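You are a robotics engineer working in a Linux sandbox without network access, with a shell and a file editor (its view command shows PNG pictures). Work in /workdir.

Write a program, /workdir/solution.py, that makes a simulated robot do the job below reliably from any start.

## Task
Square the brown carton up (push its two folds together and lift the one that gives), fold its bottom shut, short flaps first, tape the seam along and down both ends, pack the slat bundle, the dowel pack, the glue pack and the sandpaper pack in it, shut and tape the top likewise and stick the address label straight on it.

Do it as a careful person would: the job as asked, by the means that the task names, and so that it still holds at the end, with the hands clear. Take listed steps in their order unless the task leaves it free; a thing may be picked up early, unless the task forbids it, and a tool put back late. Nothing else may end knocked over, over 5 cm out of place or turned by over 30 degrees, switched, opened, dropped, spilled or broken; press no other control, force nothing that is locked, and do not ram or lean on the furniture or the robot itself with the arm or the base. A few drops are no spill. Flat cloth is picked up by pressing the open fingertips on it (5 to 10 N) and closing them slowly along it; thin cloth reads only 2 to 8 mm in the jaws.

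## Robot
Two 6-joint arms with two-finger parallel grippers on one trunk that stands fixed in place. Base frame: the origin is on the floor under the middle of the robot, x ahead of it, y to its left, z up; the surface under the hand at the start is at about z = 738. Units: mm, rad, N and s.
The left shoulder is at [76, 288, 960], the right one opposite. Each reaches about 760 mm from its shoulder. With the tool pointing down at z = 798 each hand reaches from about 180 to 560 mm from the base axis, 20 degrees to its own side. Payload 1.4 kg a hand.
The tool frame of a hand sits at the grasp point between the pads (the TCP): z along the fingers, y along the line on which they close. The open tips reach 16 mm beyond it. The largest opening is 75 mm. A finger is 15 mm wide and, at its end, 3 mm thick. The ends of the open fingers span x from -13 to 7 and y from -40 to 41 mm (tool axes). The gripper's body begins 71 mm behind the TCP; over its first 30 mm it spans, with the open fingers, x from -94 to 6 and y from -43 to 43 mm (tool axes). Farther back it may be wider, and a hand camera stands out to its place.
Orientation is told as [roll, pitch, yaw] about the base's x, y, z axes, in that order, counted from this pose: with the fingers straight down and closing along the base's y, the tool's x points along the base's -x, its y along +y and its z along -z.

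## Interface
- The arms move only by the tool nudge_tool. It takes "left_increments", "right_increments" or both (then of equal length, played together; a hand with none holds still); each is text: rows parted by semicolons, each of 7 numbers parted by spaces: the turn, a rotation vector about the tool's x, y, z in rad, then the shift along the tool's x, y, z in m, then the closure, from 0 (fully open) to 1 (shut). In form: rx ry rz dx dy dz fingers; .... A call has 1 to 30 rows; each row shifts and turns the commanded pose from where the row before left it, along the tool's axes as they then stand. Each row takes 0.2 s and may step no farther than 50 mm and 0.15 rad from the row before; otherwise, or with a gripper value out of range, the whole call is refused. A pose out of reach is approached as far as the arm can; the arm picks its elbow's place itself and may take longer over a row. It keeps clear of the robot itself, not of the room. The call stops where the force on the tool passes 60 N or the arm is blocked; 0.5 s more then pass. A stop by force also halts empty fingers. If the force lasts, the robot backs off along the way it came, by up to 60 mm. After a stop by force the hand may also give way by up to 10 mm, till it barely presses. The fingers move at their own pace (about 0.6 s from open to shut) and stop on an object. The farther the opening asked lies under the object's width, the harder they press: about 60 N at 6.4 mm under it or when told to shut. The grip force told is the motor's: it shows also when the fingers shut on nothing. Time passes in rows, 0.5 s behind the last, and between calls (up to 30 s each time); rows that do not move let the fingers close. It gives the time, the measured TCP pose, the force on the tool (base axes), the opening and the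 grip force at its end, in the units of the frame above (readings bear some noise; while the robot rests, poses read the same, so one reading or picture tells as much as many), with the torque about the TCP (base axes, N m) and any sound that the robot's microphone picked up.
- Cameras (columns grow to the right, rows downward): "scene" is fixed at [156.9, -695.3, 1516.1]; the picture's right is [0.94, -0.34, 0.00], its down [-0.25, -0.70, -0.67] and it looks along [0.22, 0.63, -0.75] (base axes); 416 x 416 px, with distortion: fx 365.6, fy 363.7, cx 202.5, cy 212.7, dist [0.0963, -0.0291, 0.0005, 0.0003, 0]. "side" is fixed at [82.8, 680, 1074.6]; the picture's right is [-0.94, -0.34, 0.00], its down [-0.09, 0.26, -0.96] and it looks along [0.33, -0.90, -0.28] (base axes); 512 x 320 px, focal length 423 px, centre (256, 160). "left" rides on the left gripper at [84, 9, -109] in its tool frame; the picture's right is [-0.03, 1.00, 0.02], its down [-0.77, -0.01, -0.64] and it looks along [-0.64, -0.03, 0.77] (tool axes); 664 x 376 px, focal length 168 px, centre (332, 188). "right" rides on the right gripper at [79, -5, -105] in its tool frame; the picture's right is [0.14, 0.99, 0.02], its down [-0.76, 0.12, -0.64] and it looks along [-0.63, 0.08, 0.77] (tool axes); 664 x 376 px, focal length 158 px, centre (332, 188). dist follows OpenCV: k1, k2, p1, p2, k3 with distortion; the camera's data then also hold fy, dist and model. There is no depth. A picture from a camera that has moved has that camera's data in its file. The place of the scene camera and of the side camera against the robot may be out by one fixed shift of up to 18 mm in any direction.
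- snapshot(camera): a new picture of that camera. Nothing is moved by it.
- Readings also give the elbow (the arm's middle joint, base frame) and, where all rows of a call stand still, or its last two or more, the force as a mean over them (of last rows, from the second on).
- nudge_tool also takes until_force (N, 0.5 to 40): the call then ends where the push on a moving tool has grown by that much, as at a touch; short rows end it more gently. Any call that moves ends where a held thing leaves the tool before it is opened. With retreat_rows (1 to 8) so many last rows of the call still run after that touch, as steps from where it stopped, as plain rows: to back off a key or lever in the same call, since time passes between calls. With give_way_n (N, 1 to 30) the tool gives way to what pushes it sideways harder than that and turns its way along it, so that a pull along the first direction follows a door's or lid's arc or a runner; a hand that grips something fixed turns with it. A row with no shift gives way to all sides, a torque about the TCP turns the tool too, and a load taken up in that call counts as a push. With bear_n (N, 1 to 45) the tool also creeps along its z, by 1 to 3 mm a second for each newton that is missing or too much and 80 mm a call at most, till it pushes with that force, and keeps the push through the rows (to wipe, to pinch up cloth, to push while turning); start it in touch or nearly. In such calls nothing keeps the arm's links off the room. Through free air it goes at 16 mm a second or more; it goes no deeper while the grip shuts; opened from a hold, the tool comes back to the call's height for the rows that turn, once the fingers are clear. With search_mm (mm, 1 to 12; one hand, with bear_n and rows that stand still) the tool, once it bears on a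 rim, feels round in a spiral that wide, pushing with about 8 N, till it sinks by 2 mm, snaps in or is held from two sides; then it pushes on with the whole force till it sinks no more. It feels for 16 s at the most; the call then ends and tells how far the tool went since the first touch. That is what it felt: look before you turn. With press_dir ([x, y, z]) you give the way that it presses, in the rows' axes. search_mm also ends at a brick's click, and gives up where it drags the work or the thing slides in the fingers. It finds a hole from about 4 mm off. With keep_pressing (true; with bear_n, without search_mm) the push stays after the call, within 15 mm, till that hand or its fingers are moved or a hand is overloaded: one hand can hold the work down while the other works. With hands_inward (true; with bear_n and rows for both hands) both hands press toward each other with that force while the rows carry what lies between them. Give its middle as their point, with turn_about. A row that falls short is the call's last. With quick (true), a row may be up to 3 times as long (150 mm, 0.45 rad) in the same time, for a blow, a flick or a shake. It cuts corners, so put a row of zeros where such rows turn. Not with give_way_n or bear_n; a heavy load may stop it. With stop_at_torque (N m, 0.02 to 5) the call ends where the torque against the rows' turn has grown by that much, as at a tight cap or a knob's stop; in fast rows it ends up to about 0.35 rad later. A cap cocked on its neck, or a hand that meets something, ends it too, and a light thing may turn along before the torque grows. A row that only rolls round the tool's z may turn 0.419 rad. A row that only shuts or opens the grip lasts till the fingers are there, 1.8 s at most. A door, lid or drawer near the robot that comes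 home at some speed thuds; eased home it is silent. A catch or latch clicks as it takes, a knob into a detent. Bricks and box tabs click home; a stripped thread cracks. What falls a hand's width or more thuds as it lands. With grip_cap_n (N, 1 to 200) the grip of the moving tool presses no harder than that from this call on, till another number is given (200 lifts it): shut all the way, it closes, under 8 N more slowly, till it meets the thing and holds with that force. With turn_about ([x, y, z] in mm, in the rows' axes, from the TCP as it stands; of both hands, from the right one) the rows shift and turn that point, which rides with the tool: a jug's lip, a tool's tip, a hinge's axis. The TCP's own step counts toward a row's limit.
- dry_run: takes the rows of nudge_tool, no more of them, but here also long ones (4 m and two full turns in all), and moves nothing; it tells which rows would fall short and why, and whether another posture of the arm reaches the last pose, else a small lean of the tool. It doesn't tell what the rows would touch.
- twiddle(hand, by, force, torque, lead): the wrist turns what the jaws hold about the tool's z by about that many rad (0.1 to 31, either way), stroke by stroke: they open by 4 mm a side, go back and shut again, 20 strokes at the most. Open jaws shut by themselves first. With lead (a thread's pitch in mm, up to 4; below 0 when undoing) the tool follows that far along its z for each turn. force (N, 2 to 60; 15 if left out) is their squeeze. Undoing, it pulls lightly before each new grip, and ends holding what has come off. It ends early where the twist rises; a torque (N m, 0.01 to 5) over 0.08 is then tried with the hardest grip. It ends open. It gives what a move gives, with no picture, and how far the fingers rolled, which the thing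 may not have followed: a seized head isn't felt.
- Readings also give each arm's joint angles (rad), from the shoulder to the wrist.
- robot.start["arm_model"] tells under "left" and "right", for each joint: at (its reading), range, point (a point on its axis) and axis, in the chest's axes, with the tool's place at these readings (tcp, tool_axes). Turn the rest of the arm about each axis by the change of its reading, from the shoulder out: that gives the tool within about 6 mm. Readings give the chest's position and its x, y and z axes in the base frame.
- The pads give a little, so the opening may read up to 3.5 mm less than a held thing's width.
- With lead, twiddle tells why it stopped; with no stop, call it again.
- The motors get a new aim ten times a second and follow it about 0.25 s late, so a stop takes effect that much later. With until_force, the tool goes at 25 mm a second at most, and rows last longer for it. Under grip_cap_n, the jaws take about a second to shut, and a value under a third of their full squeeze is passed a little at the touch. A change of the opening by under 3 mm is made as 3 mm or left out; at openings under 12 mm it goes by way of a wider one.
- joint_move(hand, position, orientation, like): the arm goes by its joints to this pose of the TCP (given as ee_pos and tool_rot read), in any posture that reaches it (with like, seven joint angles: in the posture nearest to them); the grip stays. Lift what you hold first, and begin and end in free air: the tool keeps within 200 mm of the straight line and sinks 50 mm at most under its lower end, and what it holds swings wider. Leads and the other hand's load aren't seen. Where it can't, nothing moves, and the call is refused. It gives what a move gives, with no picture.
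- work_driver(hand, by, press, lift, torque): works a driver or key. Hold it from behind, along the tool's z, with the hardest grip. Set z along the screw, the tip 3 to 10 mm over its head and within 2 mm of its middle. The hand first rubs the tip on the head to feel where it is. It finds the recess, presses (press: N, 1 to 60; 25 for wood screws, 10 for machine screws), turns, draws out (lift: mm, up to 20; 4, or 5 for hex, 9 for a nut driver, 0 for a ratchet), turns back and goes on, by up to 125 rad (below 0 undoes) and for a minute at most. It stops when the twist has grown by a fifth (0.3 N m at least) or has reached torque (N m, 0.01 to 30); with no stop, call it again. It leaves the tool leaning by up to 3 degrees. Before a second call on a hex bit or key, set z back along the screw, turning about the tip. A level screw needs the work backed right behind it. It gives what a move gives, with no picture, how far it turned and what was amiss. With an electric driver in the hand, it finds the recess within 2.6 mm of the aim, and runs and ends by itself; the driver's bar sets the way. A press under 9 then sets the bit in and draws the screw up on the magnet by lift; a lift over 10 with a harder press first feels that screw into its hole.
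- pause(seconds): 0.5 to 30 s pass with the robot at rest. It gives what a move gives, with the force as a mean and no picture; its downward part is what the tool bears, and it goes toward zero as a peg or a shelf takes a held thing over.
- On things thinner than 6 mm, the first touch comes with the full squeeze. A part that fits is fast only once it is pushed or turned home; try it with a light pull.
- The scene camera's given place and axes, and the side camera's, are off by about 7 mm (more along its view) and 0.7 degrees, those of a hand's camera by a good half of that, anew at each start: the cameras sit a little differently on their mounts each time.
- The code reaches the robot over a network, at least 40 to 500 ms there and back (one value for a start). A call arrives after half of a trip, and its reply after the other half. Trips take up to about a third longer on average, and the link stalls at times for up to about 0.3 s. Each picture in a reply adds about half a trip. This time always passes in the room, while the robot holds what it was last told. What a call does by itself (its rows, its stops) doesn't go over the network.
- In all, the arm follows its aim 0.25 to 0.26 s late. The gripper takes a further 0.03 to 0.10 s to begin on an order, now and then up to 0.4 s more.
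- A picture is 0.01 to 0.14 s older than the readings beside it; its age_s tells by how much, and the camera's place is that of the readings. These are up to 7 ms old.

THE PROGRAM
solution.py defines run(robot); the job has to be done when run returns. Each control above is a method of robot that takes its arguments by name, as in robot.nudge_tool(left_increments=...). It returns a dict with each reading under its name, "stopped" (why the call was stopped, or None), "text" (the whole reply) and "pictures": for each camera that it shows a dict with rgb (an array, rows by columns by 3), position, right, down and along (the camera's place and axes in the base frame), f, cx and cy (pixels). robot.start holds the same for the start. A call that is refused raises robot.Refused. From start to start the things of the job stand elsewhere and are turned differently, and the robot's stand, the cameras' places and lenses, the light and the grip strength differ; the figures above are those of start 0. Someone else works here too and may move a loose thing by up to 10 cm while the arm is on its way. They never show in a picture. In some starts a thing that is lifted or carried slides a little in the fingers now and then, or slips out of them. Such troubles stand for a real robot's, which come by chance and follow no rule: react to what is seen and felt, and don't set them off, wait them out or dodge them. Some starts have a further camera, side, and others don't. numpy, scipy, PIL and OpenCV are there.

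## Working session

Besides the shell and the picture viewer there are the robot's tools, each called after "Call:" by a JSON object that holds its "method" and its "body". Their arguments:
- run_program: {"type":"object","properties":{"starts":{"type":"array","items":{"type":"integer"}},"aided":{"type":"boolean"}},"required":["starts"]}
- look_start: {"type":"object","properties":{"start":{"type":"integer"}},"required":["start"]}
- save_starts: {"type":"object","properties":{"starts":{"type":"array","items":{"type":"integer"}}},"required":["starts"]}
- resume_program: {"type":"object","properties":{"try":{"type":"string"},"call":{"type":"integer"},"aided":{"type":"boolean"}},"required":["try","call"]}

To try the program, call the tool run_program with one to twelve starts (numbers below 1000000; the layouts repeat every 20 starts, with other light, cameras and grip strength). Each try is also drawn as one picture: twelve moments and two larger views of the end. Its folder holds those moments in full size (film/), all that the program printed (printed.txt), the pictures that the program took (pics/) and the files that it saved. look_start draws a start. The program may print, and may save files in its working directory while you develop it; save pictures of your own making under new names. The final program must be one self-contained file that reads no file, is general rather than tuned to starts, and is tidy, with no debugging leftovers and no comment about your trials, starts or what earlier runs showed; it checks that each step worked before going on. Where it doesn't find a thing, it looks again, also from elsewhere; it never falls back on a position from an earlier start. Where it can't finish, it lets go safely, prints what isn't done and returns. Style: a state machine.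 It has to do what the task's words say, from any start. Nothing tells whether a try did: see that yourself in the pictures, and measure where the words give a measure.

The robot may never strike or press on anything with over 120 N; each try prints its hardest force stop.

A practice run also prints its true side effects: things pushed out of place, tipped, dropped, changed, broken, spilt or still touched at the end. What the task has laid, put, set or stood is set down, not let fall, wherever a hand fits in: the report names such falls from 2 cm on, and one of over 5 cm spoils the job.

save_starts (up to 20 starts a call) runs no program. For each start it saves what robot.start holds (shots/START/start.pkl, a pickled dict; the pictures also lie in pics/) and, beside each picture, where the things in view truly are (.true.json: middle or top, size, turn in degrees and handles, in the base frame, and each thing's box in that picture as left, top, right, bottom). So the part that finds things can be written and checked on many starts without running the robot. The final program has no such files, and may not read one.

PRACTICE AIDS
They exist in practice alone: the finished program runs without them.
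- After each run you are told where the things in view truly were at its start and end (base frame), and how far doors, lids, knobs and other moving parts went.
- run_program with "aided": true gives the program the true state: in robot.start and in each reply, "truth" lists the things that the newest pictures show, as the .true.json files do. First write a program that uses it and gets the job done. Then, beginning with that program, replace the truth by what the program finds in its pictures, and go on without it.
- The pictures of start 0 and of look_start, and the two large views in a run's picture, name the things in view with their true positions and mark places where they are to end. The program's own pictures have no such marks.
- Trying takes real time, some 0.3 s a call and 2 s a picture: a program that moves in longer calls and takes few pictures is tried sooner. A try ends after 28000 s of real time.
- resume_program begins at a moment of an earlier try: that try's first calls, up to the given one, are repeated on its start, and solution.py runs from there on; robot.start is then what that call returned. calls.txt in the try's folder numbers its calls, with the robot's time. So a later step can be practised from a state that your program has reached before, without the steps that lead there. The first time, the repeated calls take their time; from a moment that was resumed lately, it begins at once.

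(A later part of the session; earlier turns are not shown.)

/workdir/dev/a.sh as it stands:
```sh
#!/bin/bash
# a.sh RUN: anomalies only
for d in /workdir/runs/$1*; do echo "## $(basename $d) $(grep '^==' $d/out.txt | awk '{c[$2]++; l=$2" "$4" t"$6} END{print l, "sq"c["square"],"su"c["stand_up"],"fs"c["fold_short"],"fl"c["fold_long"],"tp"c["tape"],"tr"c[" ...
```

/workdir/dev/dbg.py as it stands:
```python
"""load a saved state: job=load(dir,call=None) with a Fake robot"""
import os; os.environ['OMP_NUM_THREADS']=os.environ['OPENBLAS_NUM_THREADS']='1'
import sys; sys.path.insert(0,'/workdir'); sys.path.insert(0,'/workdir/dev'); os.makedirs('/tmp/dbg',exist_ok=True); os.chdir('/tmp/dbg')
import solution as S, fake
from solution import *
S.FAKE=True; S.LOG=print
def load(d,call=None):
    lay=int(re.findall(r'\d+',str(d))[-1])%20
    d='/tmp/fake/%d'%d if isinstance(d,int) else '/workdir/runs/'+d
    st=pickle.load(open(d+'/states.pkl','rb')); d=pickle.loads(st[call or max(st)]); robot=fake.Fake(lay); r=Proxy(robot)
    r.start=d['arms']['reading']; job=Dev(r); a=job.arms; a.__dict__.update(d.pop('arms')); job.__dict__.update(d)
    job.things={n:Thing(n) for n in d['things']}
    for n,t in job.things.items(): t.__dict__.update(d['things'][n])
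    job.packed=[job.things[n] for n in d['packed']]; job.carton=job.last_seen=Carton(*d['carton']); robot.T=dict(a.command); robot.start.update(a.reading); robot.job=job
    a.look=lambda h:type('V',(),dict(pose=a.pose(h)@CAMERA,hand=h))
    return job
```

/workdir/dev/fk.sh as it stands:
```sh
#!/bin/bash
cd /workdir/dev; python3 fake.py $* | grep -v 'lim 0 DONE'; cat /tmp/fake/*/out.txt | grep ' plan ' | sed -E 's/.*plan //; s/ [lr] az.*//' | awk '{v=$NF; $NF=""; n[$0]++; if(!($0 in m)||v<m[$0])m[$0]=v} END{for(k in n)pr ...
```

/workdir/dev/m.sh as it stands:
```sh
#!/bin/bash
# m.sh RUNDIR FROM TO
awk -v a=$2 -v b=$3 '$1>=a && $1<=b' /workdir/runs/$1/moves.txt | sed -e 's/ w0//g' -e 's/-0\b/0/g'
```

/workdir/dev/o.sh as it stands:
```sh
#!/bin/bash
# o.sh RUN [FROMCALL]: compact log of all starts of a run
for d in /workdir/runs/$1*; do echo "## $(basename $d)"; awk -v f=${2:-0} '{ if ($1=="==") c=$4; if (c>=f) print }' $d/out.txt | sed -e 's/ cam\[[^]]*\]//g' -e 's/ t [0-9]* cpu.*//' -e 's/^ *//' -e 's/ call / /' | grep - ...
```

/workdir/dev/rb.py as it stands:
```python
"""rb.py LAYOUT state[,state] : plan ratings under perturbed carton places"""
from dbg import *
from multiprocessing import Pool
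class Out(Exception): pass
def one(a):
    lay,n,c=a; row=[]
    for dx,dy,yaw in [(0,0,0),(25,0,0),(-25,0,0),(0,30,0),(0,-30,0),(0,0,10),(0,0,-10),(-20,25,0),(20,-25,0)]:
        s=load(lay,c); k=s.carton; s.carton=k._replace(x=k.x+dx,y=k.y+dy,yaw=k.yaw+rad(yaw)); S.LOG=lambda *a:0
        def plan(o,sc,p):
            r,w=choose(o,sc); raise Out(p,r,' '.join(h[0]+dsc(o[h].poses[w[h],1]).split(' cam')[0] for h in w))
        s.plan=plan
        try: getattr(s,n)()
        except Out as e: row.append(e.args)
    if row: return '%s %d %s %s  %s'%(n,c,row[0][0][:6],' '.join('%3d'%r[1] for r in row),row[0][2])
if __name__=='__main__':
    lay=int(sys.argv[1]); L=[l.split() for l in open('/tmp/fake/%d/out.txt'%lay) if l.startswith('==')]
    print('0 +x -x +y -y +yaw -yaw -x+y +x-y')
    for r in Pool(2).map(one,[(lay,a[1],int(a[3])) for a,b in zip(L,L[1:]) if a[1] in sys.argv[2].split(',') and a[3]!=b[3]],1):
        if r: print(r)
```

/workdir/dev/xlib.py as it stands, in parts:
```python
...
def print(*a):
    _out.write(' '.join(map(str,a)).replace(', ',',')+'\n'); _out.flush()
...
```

Call:
{"method": "run_program", "body": {"starts": [40,41,42,43,45,46,47,51], "aided": true}}

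```text
start 40: the program ran to its end; ended at 1842 s after 906 calls; force stops 0; side effects: none; picture: runs/060_start40/film.png
truly, at the start (base frame, mm): brown carton middle [326.0, -129.0, 740.0], turned -94.0 degrees; slat bundle middle [342.0, 55.0, 750.0], turned -11.0 degrees; brown carton inside top [281.0, -125.0, 827.0], turned -94.0 degrees; dowel pack middle [316.0, 240.0, 754.0], turned -93.0 degrees; glue pack middle [571.0, -87.0, 755.0], turned 47.0 degrees; sandpaper pack middle [569.0, 123.0, 750.0], turned 93.0 degrees; address label middle [509.0, -488.0, 814.0], turned -94.0 degrees; brown carton back wall middle [313.0, -298.0, 750.0], turned to 178.0 degrees (shut 90.0, open 0.0); brown carton back bottom flap middle [219.0, -291.0, 750.0], turned to 0.0 degrees (shut 90.0, open 0.0); brown carton back top flap middle [407.0, -305.0, 750.0], turned to 0.0 degrees (shut 90.0, open 0.0); brown carton left bottom flap middle [239.0, -87.0, 747.0], turned to 0.0 degrees (shut 90.0, open 0.0); brown carton left wall middle [328.0, -94.0, 747.0], turned to 2.0 degrees (shut 90.0, open 0.0); brown carton front bottom flap middle [232.0, -122.0, 740.0], turned to 0.0 degrees (shut 90.0, open 0.0); brown carton front top flap middle [419.0, -136.0, 740.0], turned to 0.0 degrees (shut 90.0, open 0.0); brown carton left top flap middle [418.0, -100.0, 747.0], turned to 0.0 degrees (shut 90.0, open 0.0); label feeder middle [535.0, -490.0, 776.0], turned -94.0 degrees
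truly, at the end (base frame, mm): brown carton middle [453.0, 23.0, 791.0], turned -60.0 degrees; slat bundle middle [407.0, 3.0, 757.0], turned 117.0 degrees; brown carton inside top [378.0, -20.0, 746.0], turned -60.0 degrees; dowel pack middle [343.0, -14.0, 784.0], turned -62.0 degrees; glue pack middle [411.0, -3.0, 786.0], turned 119.0 degrees; sandpaper pack middle [342.0, -12.0, 757.0], turned -62.0 degrees; address label middle [417.0, 8.0, 844.0], turned 27.0 degrees; red tape gun middle [288.0, -563.0, 767.0], turned -33.0 degrees; label feeder middle [535.0, -490.0, 776.0], turned -94.0 degrees; brown carton right top flap middle [417.0, -88.0, 838.0], turned to 89.9 degrees (shut 90.0, open 0.0); brown carton right wall middle [438.0, -126.0, 791.0], turned to 89.9 degrees (shut 90.0, open 0.0); brown carton left wall middle [317.0, 85.0, 791.0], turned to 89.9 degrees (shut 90.0, open 0.0); brown carton left top flap middle [339.0, 48.0, 838.0], turned to 89.9 degrees (shut 90.0, open 0.0); brown carton back top flap middle [340.0, -42.0, 841.0], turned to 90.2 degrees (shut 90.0, open 0.0)
truly, parts that move: brown carton back wall turns from 90 (shut) to 0 (open) degrees: 178 at the start, 45 to 178 on the way, 90.1 at the end; brown carton back bottom flap turns from 90 (shut) to 0 (open) degrees: 0 at the start, -14.7 to 90 on the way, 90 at the end; brown carton back top flap turns from 90 (shut) to 0 (open) degrees: 0 at the start, -20.6 to 90.3 on the way, 90.2 at the end; brown carton left bottom flap turns from 90 (shut) to 0 (open) degrees: 0 at the start, -0.1 to 159.8 on the way, 89.7 at the end; brown carton left wall turns from 90 (shut) to 0 (open) degrees: 2 at the start, 2 to 135 on the way, 89.9 at the end; brown carton front bottom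 flap turns from 90 (shut) to 0 (open) degrees: 0 at the start, -2 to 90.5 on the way, 90 at the end; brown carton front top flap turns from 90 (shut) to 0 (open) degrees: 0 at the start, -0.8 to 90.3 on the way, 90.2 at the end; brown carton left top flap turns from 90 (shut) to 0 (open) degrees: 0 at the start, 0 to 109 on the way, 89.9 at the end
square: the left fingers have slipped off the fold
square: the right fingers have slipped off the fold
pack: the sandpaper pack has moved

start 41: the program ran to its end; ended at 1333 s after 686 calls; force stops 0; side effects: none; picture: runs/060_start41/film.png
truly, at the start (base frame, mm): brown carton middle [365.0, 106.0, 750.0], turned -54.0 degrees; slat bundle middle [406.0, 437.0, 760.0], turned -125.0 degrees; brown carton inside top [329.0, 80.0, 836.0], turned -54.0 degrees; dowel pack middle [254.0, 376.0, 764.0], turned 35.0 degrees; glue pack middle [581.0, 242.0, 765.0], turned -59.0 degrees; sandpaper pack middle [598.0, 100.0, 760.0], turned 136.0 degrees; address label middle [758.0, -226.0, 823.0], turned -83.0 degrees; brown carton front bottom flap middle [289.0, 51.0, 750.0], turned to 0.0 degrees (shut 90.0, open 0.0); brown carton left bottom flap middle [272.0, 81.0, 757.0], turned to 0.0 degrees (shut 90.0, open 0.0); brown carton back bottom flap middle [390.0, -86.0, 760.0], turned to 0.0 degrees (shut 90.0, open 0.0); brown carton right bottom flap middle [413.0, -112.0, 753.0], turned to -0.0 degrees (shut 90.0, open 0.0); brown carton left wall middle [344.0, 135.0, 757.0], turned to 2.0 degrees (shut 90.0, open 0.0); brown carton left top flap middle [417.0, 188.0, 757.0], turned to 0.0 degrees (shut 90.0, open 0.0); brown carton back wall middle [465.0, -31.0, 760.0],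 turned to 178.0 degrees (shut 90.0, open 0.0); brown carton front top flap middle [441.0, 162.0, 750.0], turned to 0.0 degrees (shut 90.0, open 0.0); brown carton right wall middle [486.0, -59.0, 753.0], turned to 2.0 degrees (shut 90.0, open 0.0)
truly, at the end (base frame, mm): brown carton middle [457.0, 25.0, 884.0], turned 113.0 degrees; slat bundle middle [423.0, 428.0, 760.0], turned 180.0 degrees; brown carton inside top [377.0, -9.0, 929.0], turned 113.0 degrees; dowel pack middle [254.0, 376.0, 764.0], turned 35.0 degrees; glue pack middle [277.0, 526.0, 765.0], turned 0.0 degrees; sandpaper pack middle [425.0, 526.0, 760.0], turned -180.0 degrees; address label middle [758.0, -226.0, 823.0], turned -83.0 degrees; red tape gun middle [484.0, -386.0, 777.0], turned -80.0 degrees; brown carton right bottom flap middle [346.0, 64.0, 931.0], turned to 90.3 degrees (shut 90.0, open 0.0); brown carton right wall middle [329.0, 104.0, 884.0], turned to 89.8 degrees (shut 90.0, open 0.0); brown carton front bottom flap middle [417.0, 8.0, 935.0], turned to 89.9 degrees (shut 90.0, open 0.0); brown carton back bottom flap middle [336.0, -26.0, 935.0], turned to 89.7 degrees (shut 90.0, open 0.0); brown carton back wall middle [296.0, -42.0, 884.0], turned to 90.2 degrees (shut 90.0, open 0.0); brown carton right top flap middle [330.0, 104.0, 795.0], turned to 0.0 degrees (shut 90.0, open 0.0); brown carton left bottom flap middle [407.0, -81.0, 931.0], turned to 89.7 degrees (shut 90.0, open 0.0); brown carton left wall middle [424.0, -121.0, 884.0], turned to 89.8 degrees (shut 90.0, open 0.0)
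truly, parts that move: brown carton front bottom flap turns from 90 (shut) to 0 (open) degrees: 0 at the start, -0.4 to 90.3 on the way, 89.9 at the end; brown carton left bottom flap turns from 90 (shut) to 0 (open) degrees: 0 at the start, 0 to 126.3 on the way, 89.7 at the end; brown carton back bottom flap turns from 90 (shut) to 0 (open) degrees: 0 at the start, -22.8 to 89.8 on the way, 89.7 at the end; brown carton right bottom flap turns from 90 (shut) to 0 (open) degrees: -0 at the start, -0 to 150.5 on the way, 90.3 at the end; brown carton left wall turns from 90 (shut) to 0 (open) degrees: 2 at the start, 2 to 135 on the way, 89.8 at the end; brown carton left top flap turns from 90 (shut) to 0 (open) degrees: 0 at the start, 0 to 0.9 on the way, 0.8 at the end; brown carton back wall turns from 90 (shut) to 0 (open) degrees: 178 at the start, 45 to 178 on the way, 90.2 at the end; brown carton front top flap turns from 90 (shut) to 0 (open) degrees: 0 at the start, -0.6 to 2.4 on the way, 1.2 at the end
tape: the tape gun has moved
tape: the tape gun has moved
tape: the tape gun has moved
tape: the tape gun has moved
tape: the tape gun has moved
tape: the tape gun has moved
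tape: the tape gun has moved
tape: the tape gun has moved
Not done: a strip of tape has a gap.
tape: the move ended early: stopped in row 7 (right hand): the held thing left the tool; the commanded pose is now the measured one

start 42: the program ran to its end; ended at 256 s after 108 calls; force stops 0; side effects: none; picture: runs/060_start42/film.png
truly, at the start (base frame, mm): brown carton middle [310.0, -5.0, 750.0], turned -101.0 degrees; slat bundle middle [300.0, 189.0, 760.0], turned 173.0 degrees; brown carton inside top [267.0, 4.0, 837.0], turned -101.0 degrees; dowel pack middle [563.0, 44.0, 764.0], turned 70.0 degrees; glue pack middle [467.0, 284.0, 765.0], turned -17.0 degrees; sandpaper pack middle [375.0, 353.0, 760.0], turned -146.0 degrees; address label middle [450.0, -384.0, 824.0], turned -101.0 degrees; brown carton back wall middle [278.0, -172.0, 760.0], turned to 178.0 degrees (shut 90.0, open 0.0); brown carton back top flap middle [370.0, -190.0, 760.0], turned to 0.0 degrees (shut 90.0, open 0.0); brown carton front top flap middle [402.0, -23.0, 750.0], turned to 0.0 degrees (shut 90.0, open 0.0); brown carton left wall middle [317.0, 29.0, 757.0], turned to 2.0 degrees (shut 90.0, open 0.0); brown carton back bottom flap middle [185.0, -154.0, 760.0], turned to 0.0 degrees (shut 90.0, open 0.0); brown carton left top flap middle [405.0, 12.0, 757.0], turned to 0.0 degrees (shut 90.0, open 0.0); brown carton front bottom flap middle [218.0, 13.0, 750.0], turned to 0.0 degrees (shut 90.0, open 0.0); brown carton left bottom flap middle [229.0, 47.0, 757.0], turned to 0.0 degrees (shut 90.0, open 0.0); label feeder middle [475.0, -389.0, 786.0], turned -101.0 degrees
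truly, at the end (base frame, mm): brown carton middle [310.0, -5.0, 750.0], turned -101.0 degrees; slat bundle middle [377.0, 474.0, 760.0], turned -180.0 degrees; brown carton inside top [267.0, 4.0, 837.0], turned -101.0 degrees; dowel pack middle [563.0, 44.0, 764.0], turned 70.0 degrees; glue pack middle [519.0, 210.0, 765.0], turned -18.0 degrees; sandpaper pack middle [550.0, 374.0, 760.0], turned 91.0 degrees; address label middle [450.0, -384.0, 824.0], turned -101.0 degrees; brown carton left bottom flap middle [229.0, 47.0, 757.0], turned to 0.0 degrees (shut 90.0, open 0.0); brown carton front bottom flap middle [218.0, 13.0, 750.0], turned to 0.0 degrees (shut 90.0, open 0.0); brown carton back bottom flap middle [185.0, -154.0, 760.0], turned to 0.0 degrees (shut 90.0, open 0.0); brown carton back wall middle [278.0, -172.0, 760.0], turned to 178.0 degrees (shut 90.0, open 0.0); brown carton left wall middle [317.0, 29.0, 757.0], turned to 2.0 degrees (shut 90.0, open 0.0); brown carton right top flap middle [359.0, -224.0, 753.0], turned to -0.0 degrees (shut 90.0, open 0.0); brown carton back top flap middle [370.0, -190.0, 760.0], turned to 0.0 degrees (shut 90.0, open 0.0); red tape gun middle [244.0, -445.0, 777.0], turned 3.0 degrees; brown carton left top flap middle [405.0, 12.0, 757.0], turned to 0.0 degrees (shut 90.0, open 0.0)
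truly, parts that move: brown carton back wall turns from 90 (shut) to 0 (open) degrees: 178 at the start, 178 to 178 on the way, 178 at the end; brown carton back top flap turns from 90 (shut) to 0 (open) degrees: 0 at the start, 0 to 0 on the way, 0 at the end; brown carton front top flap turns from 90 (shut) to 0 (open) degrees: 0 at the start, 0 to 0 on the way, 0 at the end; brown carton left wall turns from 90 (shut) to 0 (open) degrees: 2 at the start, 2 to 2 on the way, 2 at the end; brown carton back bottom flap turns from 90 (shut) to 0 (open) degrees: 0 at the start, 0 to 0 on the way, 0 at the end; brown carton left top flap turns from 90 (shut) to 0 (open) degrees: 0 at the start, 0 to 0 on the way, 0 at the end; brown carton front bottom flap turns from 90 (shut) to 0 (open) degrees: 0 at the start, 0 to 0 on the way, 0 at the end; brown carton left bottom flap turns from 90 (shut) to 0 (open) degrees: 0 at the start, 0 to 0 on the way, 0 at the end
clear space: the glue pack has moved
recover: the carton isn't found
recover: the carton isn't found
recover: the carton isn't found

start 43: the program ran to its end; ended at 513 s after 217 calls; force stops 0; side effects: none; picture: runs/060_start43/film.png
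truly, at the start (base frame, mm): brown carton middle [406.0, 112.0, 752.0], turned -59.0 degrees; slat bundle middle [263.0, 341.0, 761.0], turned 94.0 degrees; brown carton inside top [368.0, 88.0, 838.0], turned -59.0 degrees; dowel pack middle [347.0, 347.0, 765.0], turned 50.0 degrees; glue pack middle [472.0, 388.0, 766.0], turned 159.0 degrees; sandpaper pack middle [640.0, 223.0, 761.0], turned -51.0 degrees; address label middle [659.0, -269.0, 825.0], turned -102.0 degrees; brown carton front bottom flap middle [326.0, 63.0, 752.0], turned to 0.0 degrees (shut 90.0, open 0.0); brown carton left bottom flap middle [311.0, 95.0, 758.0], turned to 0.0 degrees (shut 90.0, open 0.0); brown carton back bottom flap middle [415.0, -82.0, 761.0], turned to 0.0 degrees (shut 90.0, open 0.0); brown carton right bottom flap middle [436.0, -110.0, 755.0], turned to -0.0 degrees (shut 90.0, open 0.0); brown carton left wall middle [388.0, 142.0, 758.0], turned to 2.0 degrees (shut 90.0, open 0.0); brown carton back wall middle [495.0, -33.0, 761.0], turned to 178.0 degrees (shut 90.0, open 0.0); brown carton right wall middle [513.0, -64.0, 755.0], turned to 2.0 degrees (shut 90.0, open 0.0); brown carton left top flap middle [465.0, 189.0, 758.0], turned to 0.0 degrees (shut 90.0, open 0.0); brown carton front top flap middle [487.0, 161.0, 752.0], turned to 0.0 degrees (shut 90.0, open 0.0)
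truly, at the end (base frame, mm): brown carton middle [-118.0, 447.0, 12.0], turned -15.0 degrees; slat bundle middle [325.0, 498.0, 761.0], turned 30.0 degrees; brown carton inside top [-129.0, 404.0, 98.0], turned -15.0 degrees; dowel pack middle [278.0, 575.0, 765.0], turned 30.0 degrees; glue pack middle [478.0, 399.0, 766.0], turned -90.0 degrees; sandpaper pack middle [550.0, 226.0, 761.0], turned -91.0 degrees; address label middle [659.0, -269.0, 825.0], turned -102.0 degrees; red tape gun middle [421.0, -314.0, 779.0], turned -31.0 degrees
truly, parts that move: brown carton front bottom flap turns from 90 (shut) to 0 (open) degrees: 0 at the start, -0.1 to 0.1 on the way, -0.1 at the end; brown carton left bottom flap turns from 90 (shut) to 0 (open) degrees: 0 at the start, 0 to 0.4 on the way, 0.4 at the end; brown carton back bottom flap turns from 90 (shut) to 0 (open) degrees: 0 at the start, 0 to 0.6 on the way, 0.6 at the end; brown carton right bottom flap turns from 90 (shut) to 0 (open) degrees: -0 at the start, -0.2 to -0 on the way, -0.2 at the end; brown carton left wall turns from 90 (shut) to 0 (open) degrees: 2 at the start, 2 to 3.3 on the way, 3.3 at the end; brown carton back wall turns from 90 (shut) to 0 (open) degrees: 178 at the start, 176.7 to 178 on the way, 176.7 at the end; brown carton right wall turns from 90 (shut) to 0 (open) degrees: 2 at the start, 2 to 3.3 on the way, 3.3 at the end; brown carton left top flap turns from 90 (shut) to 0 (open) degrees: 0 at the start, 0 to 0.6 on the way, 0.6 at the end
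square: the right fingers have slipped off the fold
square: the carton isn't found
recover: the carton isn't found
recover: the carton isn't found
recover: the carton isn't found

start 45: the program ran to its end; ended at 2547 s after 1125 calls; force stops 0; side effects: none; picture: runs/060_start45/film.png
truly, at the start (base frame, mm): brown carton middle [253.0, 16.0, 743.0], turned -90.0 degrees; slat bundle middle [331.0, 262.0, 752.0], turned -170.0 degrees; brown carton inside top [208.0, 16.0, 829.0], turned -90.0 degrees; dowel pack middle [310.0, 343.0, 756.0], turned -34.0 degrees; glue pack middle [477.0, 31.0, 757.0], turned 16.0 degrees; sandpaper pack middle [522.0, 357.0, 752.0], turned -97.0 degrees; address label middle [512.0, -216.0, 816.0], turned -84.0 degrees; brown carton back wall middle [253.0, -154.0, 752.0], turned to 178.0 degrees (shut 90.0, open 0.0); brown carton back top flap middle [347.0, -154.0, 752.0], turned to 0.0 degrees (shut 90.0, open 0.0); brown carton left wall middle [252.0, 51.0, 749.0], turned to 2.0 degrees (shut 90.0, open 0.0); brown carton front top flap middle [346.0, 16.0, 743.0], turned to 0.0 degrees (shut 90.0, open 0.0); brown carton back bottom flap middle [160.0, -154.0, 752.0], turned to 0.0 degrees (shut 90.0, open 0.0); brown carton left top flap middle [342.0, 51.0, 749.0], turned to 0.0 degrees (shut 90.0, open 0.0); brown carton front bottom flap middle [159.0, 15.0, 743.0], turned to 0.0 degrees (shut 90.0, open 0.0); brown carton left bottom flap middle [162.0, 51.0, 749.0], turned to 0.0 degrees (shut 90.0, open 0.0); label feeder middle [538.0, -213.0, 778.0], turned -84.0 degrees
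truly, at the end (base frame, mm): brown carton middle [444.0, 50.0, 793.0], turned -71.0 degrees; slat bundle middle [397.0, 46.0, 760.0], turned -75.0 degrees; dowel pack middle [337.0, 35.0, 784.0], turned 102.0 degrees; glue pack middle [401.0, 37.0, 787.0], turned 105.0 degrees; sandpaper pack middle [335.0, 39.0, 758.0], turned -79.0 degrees; address label middle [512.0, -216.0, 816.0], turned -84.0 degrees; brown carton right top flap middle [388.0, -53.0, 840.0], turned to 89.7 degrees (shut 90.0, open 0.0); brown carton right wall middle [401.0, -93.0, 793.0], turned to 90.2 degrees (shut 90.0, open 0.0); brown carton left top flap middle [336.0, 96.0, 840.0], turned to 89.7 degrees (shut 90.0, open 0.0); brown carton back top flap middle [320.0, 8.0, 844.0], turned to 89.6 degrees (shut 90.0, open 0.0); brown carton front top flap middle [403.0, 36.0, 844.0], turned to 90.0 degrees (shut 90.0, open 0.0); brown carton left wall middle [322.0, 137.0, 793.0], turned to 90.2 degrees (shut 90.0, open 0.0); brown carton back wall middle [279.0, -6.0, 793.0], turned to 89.8 degrees (shut 90.0, open 0.0); label feeder middle [538.0, -213.0, 778.0], turned -84.0 degrees; brown carton back bottom flap middle [320.0, 8.0, 743.0], turned to 90.0 degrees (shut 90.0, open 0.0); brown carton left bottom flap middle [336.0, 96.0, 746.0], turned to 89.7 degrees (shut 90.0, open 0.0)
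truly, parts that move: brown carton back wall turns from 90 (shut) to 0 (open) degrees: 178 at the start, 45 to 178 on the way, 89.8 at the end; brown carton back top flap turns from 90 (shut) to 0 (open) degrees: 0 at the start, -19.6 to 89.6 on the way, 89.6 at the end; brown carton left wall turns from 90 (shut) to 0 (open) degrees: 2 at the start, 2 to 135 on the way, 90.2 at the end; brown carton front top flap turns from 90 (shut) to 0 (open) degrees: 0 at the start, -7.1 to 90.2 on the way, 90 at the end; brown carton back bottom flap turns from 90 (shut) to 0 (open) degrees: 0 at the start, -13.1 to 90.3 on the way, 90 at the end; brown carton left top flap turns from 90 (shut) to 0 (open) degrees: 0 at the start, 0 to 113.5 on the way, 89.7 at the end; brown carton front bottom flap turns from 90 (shut) to 0 (open) degrees: 0 at the start, -3.3 to 90.3 on the way, 90 at the end; brown carton left bottom flap turns from 90 (shut) to 0 (open) degrees: 0 at the start, 0 to 128 on the way, 89.7 at the end
pack: the slat bundle isn't in the hand
take label: the label has moved
take label: the label has moved
take label: the label has moved
take label: the label has moved
take label: the label has moved
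take label: the label has moved
take label: the label has moved

start 46: the program ran to its end; ended at 2900 s after 1379 calls; force stops 0; side effects: none; picture: runs/060_start46/film.png
truly, at the start (base frame, mm): brown carton middle [379.0, 44.0, 732.0], turned -64.0 degrees; slat bundle middle [357.0, 212.0, 742.0], turned 23.0 degrees; brown carton inside top [339.0, 24.0, 819.0], turned -64.0 degrees; dowel pack middle [404.0, 449.0, 747.0], turned 153.0 degrees; glue pack middle [506.0, 299.0, 748.0], turned -84.0 degrees; sandpaper pack middle [604.0, 135.0, 743.0], turned 83.0 degrees; address label middle [661.0, -267.0, 805.0], turned -80.0 degrees; brown carton left bottom flap middle [283.0, 36.0, 739.0], turned to 0.0 degrees (shut 90.0, open 0.0); brown carton front bottom flap middle [295.0, 3.0, 732.0], turned to 0.0 degrees (shut 90.0, open 0.0); brown carton left wall middle [364.0, 75.0, 739.0], turned to 2.0 degrees (shut 90.0, open 0.0); brown carton back bottom flap middle [368.0, -150.0, 742.0], turned to 0.0 degrees (shut 90.0, open 0.0); brown carton back wall middle [453.0, -110.0, 742.0], turned to 178.0 degrees (shut 90.0, open 0.0); brown carton left top flap middle [445.0, 114.0, 739.0], turned to 0.0 degrees (shut 90.0, open 0.0); brown carton front top flap middle [464.0, 84.0, 732.0], turned to 0.0 degrees (shut 90.0, open 0.0); brown carton back top flap middle [537.0, -69.0, 742.0], turned to 0.0 degrees (shut 90.0, open 0.0); red tape gun middle [412.0, -320.0, 759.0], turned 8.0 degrees
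truly, at the end (base frame, mm): brown carton middle [470.0, 8.0, 783.0], turned -69.0 degrees; slat bundle middle [429.0, 6.0, 749.0], turned 108.0 degrees; brown carton inside top [388.0, -23.0, 738.0], turned -69.0 degrees; dowel pack middle [349.0, -17.0, 778.0], turned -71.0 degrees; glue pack middle [417.0, 13.0, 779.0], turned 109.0 degrees; sandpaper pack middle [353.0, -13.0, 749.0], turned 109.0 degrees; address label middle [347.0, -31.0, 836.0], turned 21.0 degrees; red tape gun middle [419.0, -325.0, 759.0], turned 14.0 degrees; brown carton right top flap middle [416.0, -96.0, 830.0], turned to 89.7 degrees (shut 90.0, open 0.0); brown carton right wall middle [431.0, -137.0, 783.0], turned to 89.8 degrees (shut 90.0, open 0.0); brown carton left wall middle [345.0, 91.0, 783.0], turned to 89.8 degrees (shut 90.0, open 0.0); brown carton left top flap middle [361.0, 51.0, 830.0], turned to 89.7 degrees (shut 90.0, open 0.0)
truly, parts that move: brown carton left bottom flap turns from 90 (shut) to 0 (open) degrees: 0 at the start, 0 to 160.3 on the way, 89.7 at the end; brown carton front bottom flap turns from 90 (shut) to 0 (open) degrees: 0 at the start, -1.7 to 90.4 on the way, 90 at the end; brown carton left wall turns from 90 (shut) to 0 (open) degrees: 2 at the start, 2 to 135 on the way, 89.8 at the end; brown carton back bottom flap turns from 90 (shut) to 0 (open) degrees: 0 at the start, -19.2 to 90 on the way, 90 at the end; brown carton back wall turns from 90 (shut) to 0 (open) degrees: 178 at the start, 45 to 178 on the way, 90.2 at the end; brown carton left top flap turns from 90 (shut) to 0 (open) degrees: 0 at the start, -1.4 to 107 on the way, 89.7 at the end; brown carton front top flap turns from 90 (shut) to 0 (open) degrees: 0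 at the start, -0.1 to 90.3 on the way, 89.9 at the end; brown carton back top flap turns from 90 (shut) to 0 (open) degrees: 0 at the start, -19.1 to 90.2 on the way, 89.3 at the end
Not done: a strip of tape has a gap.
tip over: the carton isn't found
pack: the glue pack has moved
Not done: a strip of tape has a gap.

start 47: the program ran to its end; ended at 441 s after 223 calls; force stops 0; side effects: none; picture: runs/060_start47/film.png
truly, at the start (base frame, mm): brown carton middle [343.0, -137.0, 735.0], turned -115.0 degrees; slat bundle middle [357.0, 106.0, 745.0], turned 26.0 degrees; brown carton inside top [302.0, -119.0, 822.0], turned -115.0 degrees; dowel pack middle [539.0, 117.0, 749.0], turned 43.0 degrees; glue pack middle [610.0, -22.0, 750.0], turned 19.0 degrees; sandpaper pack middle [443.0, 288.0, 745.0], turned -82.0 degrees; address label middle [522.0, -434.0, 809.0], turned -105.0 degrees; brown carton back top flap middle [357.0, -331.0, 745.0], turned to 0.0 degrees (shut 90.0, open 0.0); brown carton back wall middle [272.0, -292.0, 745.0], turned to 178.0 degrees (shut 90.0, open 0.0); brown carton front top flap middle [428.0, -176.0, 735.0], turned to 0.0 degrees (shut 90.0, open 0.0); brown carton left top flap middle [439.0, -143.0, 742.0], turned to 0.0 degrees (shut 90.0, open 0.0); brown carton left wall middle [357.0, -105.0, 742.0], turned to 2.0 degrees (shut 90.0, open 0.0); brown carton back bottom flap middle [187.0, -252.0, 745.0], turned to 0.0 degrees (shut 90.0, open 0.0); brown carton front bottom flap middle [257.0, -98.0, 735.0], turned to 0.0 degrees (shut 90.0, open 0.0); brown carton left bottom flap middle [276.0, -68.0, 742.0], turned to 0.0 degrees (shut 90.0, open 0.0); label feeder middle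 [547.0, -440.0, 771.0], turned -105.0 degrees
truly, at the end (base frame, mm): brown carton middle [395.0, 84.0, 735.0], turned -99.0 degrees; slat bundle middle [374.0, 374.0, 745.0], turned 30.0 degrees; brown carton inside top [351.0, 91.0, 822.0], turned -99.0 degrees; dowel pack middle [574.0, 252.0, 749.0], turned 0.0 degrees; glue pack middle [577.0, -200.0, 750.0], turned -60.0 degrees; sandpaper pack middle [524.0, 350.0, 745.0], turned -60.0 degrees; address label middle [522.0, -434.0, 809.0], turned -105.0 degrees; brown carton back top flap middle [462.0, -98.0, 745.0], turned to 0.0 degrees (shut 90.0, open 0.0); brown carton back wall middle [369.0, -84.0, 745.0], turned to 178.0 degrees (shut 90.0, open 0.0); brown carton left top flap middle [489.0, 106.0, 742.0], turned to 0.0 degrees (shut 90.0, open 0.0); brown carton front top flap middle [488.0, 70.0, 735.0], turned to -0.0 degrees (shut 90.0, open 0.0); brown carton back bottom flap middle [277.0, -69.0, 745.0], turned to 0.0 degrees (shut 90.0, open 0.0); brown carton left wall middle [400.0, 119.0, 742.0], turned to 2.0 degrees (shut 90.0, open 0.0); brown carton left bottom flap middle [311.0, 133.0, 742.0], turned to 0.0 degrees (shut 90.0, open 0.0); brown carton front bottom flap middle [302.0, 99.0, 735.0], turned to 0.0 degrees (shut 90.0, open 0.0); label feeder middle [547.0, -440.0, 771.0], turned -105.0 degrees
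truly, parts that move: brown carton back top flap turns from 90 (shut) to 0 (open) degrees: 0 at the start, 0 to 0 on the way, 0 at the end; brown carton back wall turns from 90 (shut) to 0 (open) degrees: 178 at the start, 178 to 178 on the way, 178 at the end; brown carton front top flap turns from 90 (shut) to 0 (open) degrees: 0 at the start, 0 to 0 on the way, -0 at the end; brown carton left top flap turns from 90 (shut) to 0 (open) degrees: 0 at the start, 0 to 0 on the way, 0 at the end; brown carton left wall turns from 90 (shut) to 0 (open) degrees: 2 at the start, 2 to 2 on the way, 2 at the end; brown carton back bottom flap turns from 90 (shut) to 0 (open) degrees: 0 at the start, 0 to 0 on the way, 0 at the end; brown carton front bottom flap turns from 90 (shut) to 0 (open) degrees: 0 at the start, 0 to 0 on the way, 0 at the end; brown carton left bottom flap turns from 90 (shut) to 0 (open) degrees: 0 at the start, 0 to 0 on the way, 0 at the end
clear space: the dowel pack isn't in the hand

start 51: the program ran to its end; ended at 1768 s after 880 calls; force stops 0; side effects: none; picture: runs/060_start51/film.png
truly, at the start (base frame, mm): brown carton middle [355.0, -125.0, 747.0], turned -74.0 degrees; slat bundle middle [339.0, 62.0, 757.0], turned 10.0 degrees; brown carton inside top [312.0, -137.0, 834.0], turned -74.0 degrees; dowel pack middle [491.0, 251.0, 761.0], turned 164.0 degrees; glue pack middle [354.0, 172.0, 762.0], turned -174.0 degrees; sandpaper pack middle [606.0, 200.0, 757.0], turned 120.0 degrees; address label middle [635.0, -484.0, 821.0], turned -101.0 degrees; brown carton left bottom flap middle [258.0, -116.0, 754.0], turned to 0.0 degrees (shut 90.0, open 0.0); brown carton front bottom flap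 middle [264.0, -150.0, 747.0], turned to 0.0 degrees (shut 90.0, open 0.0); brown carton left wall middle [345.0, -91.0, 754.0], turned to 2.0 degrees (shut 90.0, open 0.0); brown carton left top flap middle [431.0, -66.0, 754.0], turned to 0.0 degrees (shut 90.0, open 0.0); brown carton back bottom flap middle [311.0, -314.0, 757.0], turned to 0.0 degrees (shut 90.0, open 0.0); brown carton back wall middle [401.0, -288.0, 757.0], turned to 178.0 degrees (shut 90.0, open 0.0); brown carton front top flap middle [445.0, -99.0, 747.0], turned to 0.0 degrees (shut 90.0, open 0.0); brown carton back top flap middle [491.0, -262.0, 757.0], turned to 0.0 degrees (shut 90.0, open 0.0); red tape gun middle [425.0, -556.0, 775.0], turned 68.0 degrees
truly, at the end (base frame, mm): brown carton middle [474.0, 33.0, 798.0], turned -61.0 degrees; slat bundle middle [422.0, 7.0, 765.0], turned 116.0 degrees; brown carton inside top [398.0, -9.0, 753.0], turned -61.0 degrees; dowel pack middle [359.0, -10.0, 790.0], turned -64.0 degrees; glue pack middle [416.0, 22.0, 793.0], turned -66.0 degrees; sandpaper pack middle [354.0, -8.0, 764.0], turned -65.0 degrees; address label middle [360.0, -25.0, 853.0], turned 24.0 degrees; red tape gun middle [418.0, -557.0, 775.0], turned 69.0 degrees; brown carton right top flap middle [436.0, -78.0, 845.0], turned to 89.7 degrees (shut 90.0, open 0.0); brown carton right wall middle [456.0, -116.0, 798.0], turned to 89.9 degrees (shut 90.0, open 0.0); label feeder middle [660.0, -489.0, 783.0], turned -100.0 degrees; brown carton left wall middle [339.0, 97.0, 798.0], turned to 89.9 degrees (shut 90.0, open 0.0); brown carton left top flap middle [360.0, 60.0, 845.0], turned to 89.7 degrees (shut 90.0, open 0.0); brown carton back top flap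 middle [359.0, -30.0, 851.0], turned to 87.2 degrees (shut 90.0, open 0.0)
truly, parts that move: brown carton left bottom flap turns from 90 (shut) to 0 (open) degrees: 0 at the start, -1 to 150.4 on the way, 89.7 at the end; brown carton front bottom flap turns from 90 (shut) to 0 (open) degrees: 0 at the start, -2.1 to 90.3 on the way, 90 at the end; brown carton left wall turns from 90 (shut) to 0 (open) degrees: 2 at the start, 2 to 135 on the way, 89.9 at the end; brown carton left top flap turns from 90 (shut) to 0 (open) degrees: 0 at the start, 0 to 112.4 on the way, 89.7 at the end; brown carton back bottom flap turns from 90 (shut) to 0 (open) degrees: 0 at the start, -22 to 90 on the way, 90 at the end; brown carton back wall turns from 90 (shut) to 0 (open) degrees: 178 at the start, 45 to 178 on the way, 90.1 at the end; brown carton front top flap turns from 90 (shut) to 0 (open) degrees: 0 at the start, -0.8 to 90.1 on the way, 89.9 at the end; brown carton back top flap turns from 90 (shut) to 0 (open) degrees: 0 at the start, -19.2 to 87.2 on the way, 87.2 at the end
survey: the leaflet isn't found
```

```bash
cd /workdir/dev; ./a.sh 060 9
```

```text
## 060_start40 withdraw 904 t1830 sq4 su16 fs12 fl10 tp4 tr6 to2 DONE
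T 111 square the left fingers have slipped off the fold 40 open_folds>raise_to
T 130 square the right fingers have slipped off the fold 40 open_folds>raise_to
T 538 pack the sandpaper pack has moved 46 pick>check_on
## 060_start41 recover 686 t1333 sq2 su8 fs6 fl6 tp15 tr3 to STOP recover
T 391 tape the tape gun has moved 19 pick>check_on
T 404 tape the tape gun has moved 19 pick>check_on
tape [0 -1 -2 -2 -2 64 58 61] unseen 0 BARE
T 459 tape the tape gun has moved 18 pick>check_on
T 472 tape the tape gun has moved 19 pick>check_on
T 485 tape the tape gun has moved 19 pick>check_on
tape [-1 -1 -2 -1 -3 47 50 50] unseen 0 BARE
T 539 tape the tape gun has moved 18 pick>check_on
T 551 tape the tape gun has moved 19 pick>check_on
## 060_start42 recover 108 t241 sq su fs fl tp tr to STOP recover
T 63 clear_space the glue pack has moved 55 shift_pack>pick>check_on
69 inspect C(290 -91 y-100 p90 s88|0 0 0 0) q0.00 !! FAILED
73 inspect C(290 -91 y-100 p90 s88|0 0 0 0) q0.08 !! FAILED
77 inspect C(290 -91 y-100 p90 s88|0 0 0 0) q0.04 !! FAILED
T 77 recover the carton isn't found 55 inspect
84 inspect C(290 -91 y-100 p90 s88|0 0 0 0) q0.01 !! FAILED
88 inspect C(290 -91 y-100 p90 s88|0 0 0 0) q0.02 !! FAILED
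92 inspect C(290 -91 y-100 p90 s88|0 0 0 0) q0.04 !! FAILED
T 92 recover the carton isn't found 55 inspect
## 060_start43 recover 217 t495 sq2 su fs fl tp tr to STOP recover
T 110 square the right fingers have slipped off the fold 50 open_folds>raise_to
147 inspect C(333 102 y-91 p90 s39|1 -2 -2 0) q0.09 !! FAILED !! true C(310 72 y-96 p90 s87|1 1 0 0) TILT 17 
>> 148 heard: thud
153 inspect C(333 102 y-91 p90 s39|1 -2 -2 0) q0.25 !! FAILED
159 inspect C(333 102 y-91 p90 s39|1 -2 -2 0) q0.16 !! FAILED
T 159 square the carton isn't found 50 open_folds>inspect
167 inspect C(333 102 y-91 p90 s39|1 -2 -2 0) q0.21 !! FAILED
172 inspect C(333 102 y-91 p90 s39|1 -2 -2 0) q0.22 !! FAILED
177 inspect C(333 102 y-91 p90 s39|1 -2 -2 0) q0.29 !! FAILED
## 060_start45 take_label 1125 t2547 sq2 su16 fs11 fl10 tp4 tr6 to2 STOP take_label
379 inspect C(360 20 y115 p0 s1|90 91 91 91) q0.42 !! FAILED !! true C(357 23 y111 p0 s0|94 90 90 90) 
T 480 pack the slat bundle isn't in the hand 50 pick
738 inspect C(359 19 y-163 p0 s1|89 90 94 75) q0.65 !! true C(361 21 y-163 p0 s0|90 90 90 90) 
T 832 take_label the label has moved 55 check_on
T 893 take_label the label has moved 55 check_on
T 976 take_label the label has moved 55 check_on
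T 1015 take_label the label has moved 55 check_on
T 1032 take_label the label has moved 55 check_on
1038 inspect C(358 21 y-70 p0 s1|86 84 59 89) q0.41 !! FAILED
## 060_start46 withdraw 1377 t2891 sq2 su18 fs12 fl15 tp12 tr6 to5 DONE
tape [87 76 71 54 34 10 56 47] unseen 0 BARE
tape [83 72 68 54 35 10 53 40] unseen 0 BARE
tape [82 77 69 52 37 13 50 44] unseen 0 BARE
tape [82 77 67 54 34 12 50 45] unseen 0 BARE
tape [86 3 58 5 -1 12 54 45] unseen 0 BARE
tape [87 5 65 68 3 29 54 49] unseen 0 BARE
781 inspect C(335 55 y-63 p90 s0|0 0 0 0) q0.10 !! FAILED !! true C(360 -23 y-77 p0 s2|96 90 91 89) 
785 inspect C(335 55 y-63 p90 s0|0 0 0 0) q0.15 !! FAILED !! true C(361 -23 y-77 p0 s2|96 90 91 89) 
790 inspect C(335 55 y-63 p90 s0|0 0 0 0) q0.26 !! FAILED !! true C(360 -23 y-77 p0 s2|96 90 0 89) 
## 060_start47 clear_space 223 t440 sq su fs fl tp tr to STOP clear_space
T 74 clear_space the dowel pack isn't in the hand 42 shift_pack>pick
## 060_start51 withdraw 878 t1758 sq2 su14 fs11 fl11 tp4 tr6 to2 DONE
T 32 survey the leaflet isn't found 0 take_stock>take_stock>find_all
```

```bash
cd /workdir/dev; cat m.sh | tail -1; ./o.sh 060_start43 85 | head -12 | cut -c1-140; mv() { awk -v a=$2 -v b=$3 '$1>=a && $1<=b' /workdir/runs/$1/moves.txt | sed -e 's/ e\[[^]]*\]//g; s/ w[0-9]*//g; s/-0\b/0/g'; }; mv 060_start43 100 144; echo; mv 060_start40 104 111;  mv 060_start40 124 130
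```

```text
awk -v a=$2 -v b=$3 '$1>=a && $1<=b' /workdir/runs/$1/moves.txt | sed -e 's/ w0//g' -e 's/-0\b/0/g'
## 060_start43
== square 95
TROUBLE 110 square the right fingers have slipped off the fold 50 open_folds>raise_to
peek 111 C(331 88 y-91 p90 s88|0 0 0 -1) TILT 15  [351 284 4] [336 -81 77]
== recover 111
117 inspect C(330 70 y-91 p90 s87|1 -1 -2 0) q0.62
== square 117
147 inspect C(333 102 y-91 p90 s39|1 -2 -2 0) q0.09 !! FAILED !! true C(310 72 y-96 p90 s87|1 1 0 0) TILT 17 
>> 148 heard: thud
153 inspect C(333 102 y-91 p90 s39|1 -2 -2 0) q0.25 !! FAILED
159 inspect C(333 102 y-91 p90 s39|1 -2 -2 0) q0.16 !! FAILED
TROUBLE 159 square the carton isn't found 50 open_folds>inspect
101 l [345 304 4] F[-2 1 3] | r [338 -145 3] F[-1 -2 4]
102 l [345 303 4] F[0 1 0] | r [338 -146 2] F[2 0 1]
103 l [349 285 3] F[1 3 3] | r [341 -124 5] F[1 -2 -1]
104 l [349 285 3] F[0 5 2] | r [339 -124 4] F[-1 -4 1]
105 l [349 285 3] F[0 5 3] | r [340 -123 26] F[1 -7 -1]
106 l [349 286 3] F[0 8 5] | r [339 -122 26] F[1 -11 -1]
107 l [350 291 3] F[0 9 4] | r [338 -116 32] F[0 -9 0]
108 l [352 299 3] F[0 10 6] | r [335 -103 40] F[0 -12 2]
109 l [353 296 3] F[0 5 3] | r [329 -66 68] F[0 -1 1]
110 r [336 -81 77] F[0 -1 0]
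112 l [349 301 59] F[0 -1 -1]
113 r [333 -130 107] F[-1 0 0]
114 l [327 229 77] F[0 0 -1]
116 r [302 -142 125] F[1 0 0]
118 l [331 299 44] F[-1 0 1]
119 r [327 -157 44] F[-1 -1 0]
122 l [335 295 3] F[-2 2 5] | r [327 -153 3] F[-2 -3 7]
123 l [335 295 4] F[0 1 1] | r [327 -153 2] F[0 0 0]
124 l [339 276 3] F[0 4 2] | r [329 -133 2] F[0 -4 -1]
125 l [339 276 3] F[-1 6 3] | r [329 -133 2] F[0 -4 1]
126 l [339 276 3] F[0 4 3] | r [328 -133 21] F[0 -5 -1]
127 l [339 276 3] F[2 6 4] | r [329 -132 23] F[-1 -10 0]
128 l [339 277 3] F[0 7 4] | r [330 -131 27] F[1 -10 -1]
129 l [339 280 3] F[0 10 6] | r [331 -128 31] F[0 -14 0]
130 l [338 283 3] F[-1 6 3] | r [320 -96 53] F[0 -3 1]
131 r [324 -97 75] F[-1 -1 0]
132 r [327 -93 101] F[0 -2 0]
133 r [329 -70 131] F[-1 -2 0]
134 l [340 279 3] F[0 3 2] | r [325 -30 160] F[-1 -1 0]
135 l [340 278 2] F[1 6 3] | r [336 6 190] F[-1 -15 9]
136 l [340 280 2] F[-1 7 2] | r [340 54 242] F[0 -18 17]
137 l [340 281 2] F[0 6 3] | r [394 108 236] F[4 -10 12]
139 l [340 281 2] F[0 8 5] | r [372 61 208] F[2 -7 7]
140 l [340 281 2] F[0 6 6] | r [342 14 177] F[2 -2 2]
141 r [330 -28 153] F[2 0 0]
142 r [331 -63 141] F[0 -1 -1]
143 l [333 295 25] F[0 0 -1] | r [327 -93 162] F[1 1 0]
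144 l [327 254 134] F[-1 0 -2]

104 l [383 214 0] F[0 5 3] | r [382 -195 7] F[0 -2 0]
105 l [383 214 0] F[0 6 3] | r [382 -195 6] F[-1 -2 1]
106 l [383 214 0] F[1 7 4] | r [381 -194 26] F[0 -5 -1]
107 l [383 216 0] F[1 8 6] | r [379 -191 27] F[0 -9 -1]
108 l [385 222 0] F[0 9 5] | r [377 -184 33] F[-2 -10 0]
109 l [387 227 -1] F[0 12 7] | r [378 -176 39] F[1 -15 2]
110 l [388 234 -1] F[-1 16 9] | r [379 -167 47] F[1 -20 3]
111 l [393 243 -1] F[1 18 10] | r [379 -149 69] F[-1 -23 8]
124 l [389 288 8] F[0 0 0] | r [361 -161 1] F[0 -3 1]
125 l [387 268 7] F[0 3 1] | r [364 -137 2] F[0 -2 0]
126 l [387 268 7] F[0 4 3] | r [364 -138 1] F[0 -4 0]
127 l [387 268 7] F[1 5 3] | r [365 -136 23] F[0 -6 0]
128 l [388 272 6] F[2 4 3] | r [364 -130 27] F[0 -7 1]
129 l [388 272 6] F[0 4 0] | r [360 -107 43] F[-1 -4 0]
130 r [362 -104 73] F[-2 -2 0]
```

```bash
cd /workdir/dev; cat > sq.py <<'E'
import glob,re,sys,numpy as np
for d in sorted(glob.glob('/workdir/runs/0*')):
    if d[14:17]<sys.argv[1] or not glob.glob(d+'/moves.txt'): continue
    O=open(d+'/out.txt').read().split('\n'); st=[(l.split()[1],int(l.split()[3])) for l in O if l.startswith('==')]+[('',9999)]
    M=[(int(l.split()[0]),l) for l in open(d+'/moves.txt')]
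    for (n,a),(_,b) in zip(st,st[1:]):
        if n!='square': continue
        R=[]
        for c,l in M:
            v=[np.array(x.split(),float) for x in re.findall(r'\[([^]]*)\]',l)]
            if a<c<=min(b,a+24) and len(v)==6: R.append(v)
        R=[v for v in R if np.linalg.norm(v[0]-v[3])<425 and v[0][2]<14]
        if len(R)<4 or np.linalg.norm(R[0][0]-R[0][3])<390: continue
        print(d[14:].replace('_start',' '),'z %.0f %.0f'%(R[1][0][2],R[1][3][2]),' '.join('%.0f/%.0f/%.0f'%(np.linalg.norm(v[0]-v[3]),v[3][2],-v[5][1]) for v in R[1:]),'FAIL' if any('TROUBLE %d '%b in l for l in O) else '')
E
python3 sq.py 052
```

```text
055 0 z 5 2 408/2/6 407/21/6 407/23/11 406/28/17 
056 20 z 3 10 410/10/3 410/30/6 409/31/10 406/37/11 407/43/17 406/50/20 403/58/24 401/74/10 390/103/4 373/135/2 349/161/2 319/174/3 285/178/1 245/169/2 284/180/0 
056 21 z 6 9 409/9/4 409/28/6 409/30/9 408/34/11 408/37/14 
056 21 z 7 12 410/12/5 409/29/6 407/32/8 407/36/12 406/44/16 402/52/20 402/71/10 392/104/5 374/139/2 350/164/3 318/178/3 282/179/1 241/169/3 
056 22 z 2 2 409/2/4 408/20/5 408/22/7 406/28/12 405/32/12 355/66/2 384/69/-0 382/98/0 370/130/2 366/162/11 330/180/8 325/217/16 294/229/7 304/198/6 319/170/-0 347/153/1 
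056 22 z 3 2 409/2/3 408/22/3 408/22/10 408/28/10 391/41/6 385/68/-0 385/97/2 370/127/1 365/163/11 330/181/8 325/221/14 239/168/-0 279/167/-0 316/166/0 
057 21 z 7 10 410/10/5 410/29/6 408/34/9 406/41/10 404/46/17 403/58/17 399/76/7 389/107/5 373/138/2 349/163/3 318/176/2 284/179/2 238/167/4 
057 22 z 3 9 411/9/4 411/28/5 410/29/10 369/57/-0 379/83/0 
057 22 z 3 8 411/8/4 410/27/6 409/29/10 407/35/13 405/44/16 402/55/18 399/74/9 389/104/6 373/133/3 349/158/2 319/173/2 283/175/2 242/163/2 283/178/-1 
057 4 z 3 13 409/13/3 410/32/7 408/34/9 408/39/11 406/45/15 405/55/18 401/73/23 400/80/9 392/107/4 375/139/3 351/163/3 321/178/2 287/180/2 248/171/2 284/181/-0 
059 26 z -3 6 411/6/4 410/25/5 408/27/9 408/33/12 407/39/16 401/54/18 400/72/8 391/101/4 375/132/1 351/156/2 322/173/2 286/174/2 247/163/3 286/175/-1 321/174/-0 
059 28 z 0 10 412/10/4 411/29/6 410/32/9 410/36/11 408/44/18 407/53/20 400/76/25 401/79/9 392/106/5 374/135/3 352/160/2 322/174/2 287/176/2 249/167/2 
059 31 z 2 7 409/7/4 408/27/4 407/29/8 405/33/12 404/44/15 401/53/18 399/73/10 389/104/6 372/134/4 348/158/4 317/174/2 280/176/0 
060 40 z -0 6 409/6/2 409/26/5 408/27/9 407/33/10 405/39/15 404/47/20 398/69/23 
060 40 z 7 1 407/1/4 405/23/6 403/27/7 382/43/4 
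060 40 z 6 27 406/27/5 403/31/10 402/38/12 400/48/13 397/61/16 395/73/8 386/100/7 367/136/5 341/162/2 
060 41 z 4 6 410/6/3 409/27/6 409/27/10 406/34/11 405/38/17 403/47/18 400/70/9 390/99/4 372/133/4 347/157/2 318/172/2 282/175/2 242/165/2 280/174/1 316/173/1 347/161/-0 
060 43 z 3 4 409/4/4 409/26/7 409/26/11 408/32/9 404/40/12 369/68/1 
060 43 z 3 2 409/2/4 410/21/5 409/23/10 409/27/10 409/31/14 383/53/3 347/160/1 331/190/15 330/242/18 296/236/10 303/208/7 319/177/2 
060 45 z 1 4 411/4/5 411/24/6 410/27/9 409/31/13 408/37/15 406/43/18 401/65/22 402/74/8 394/101/5 377/134/4 351/159/2 322/173/2 287/175/2 247/167/2 284/175/-0 319/175/-0 
060 46 z 1 6 409/6/5 409/25/5 408/27/9 407/33/11 406/41/13 403/52/16 401/70/8 390/100/4 373/132/4 348/156/3 319/171/2 284/174/2 246/164/3 282/173/-1 318/172/-1 
060 51 z 1 5 408/5/2 408/26/5 407/28/7 405/33/12 403/40/15 401/50/18 398/71/9 388/100/5 372/132/3 349/157/1 319/171/2 284/174/2 244/165/3 283/174/0 318/172/-0 
```

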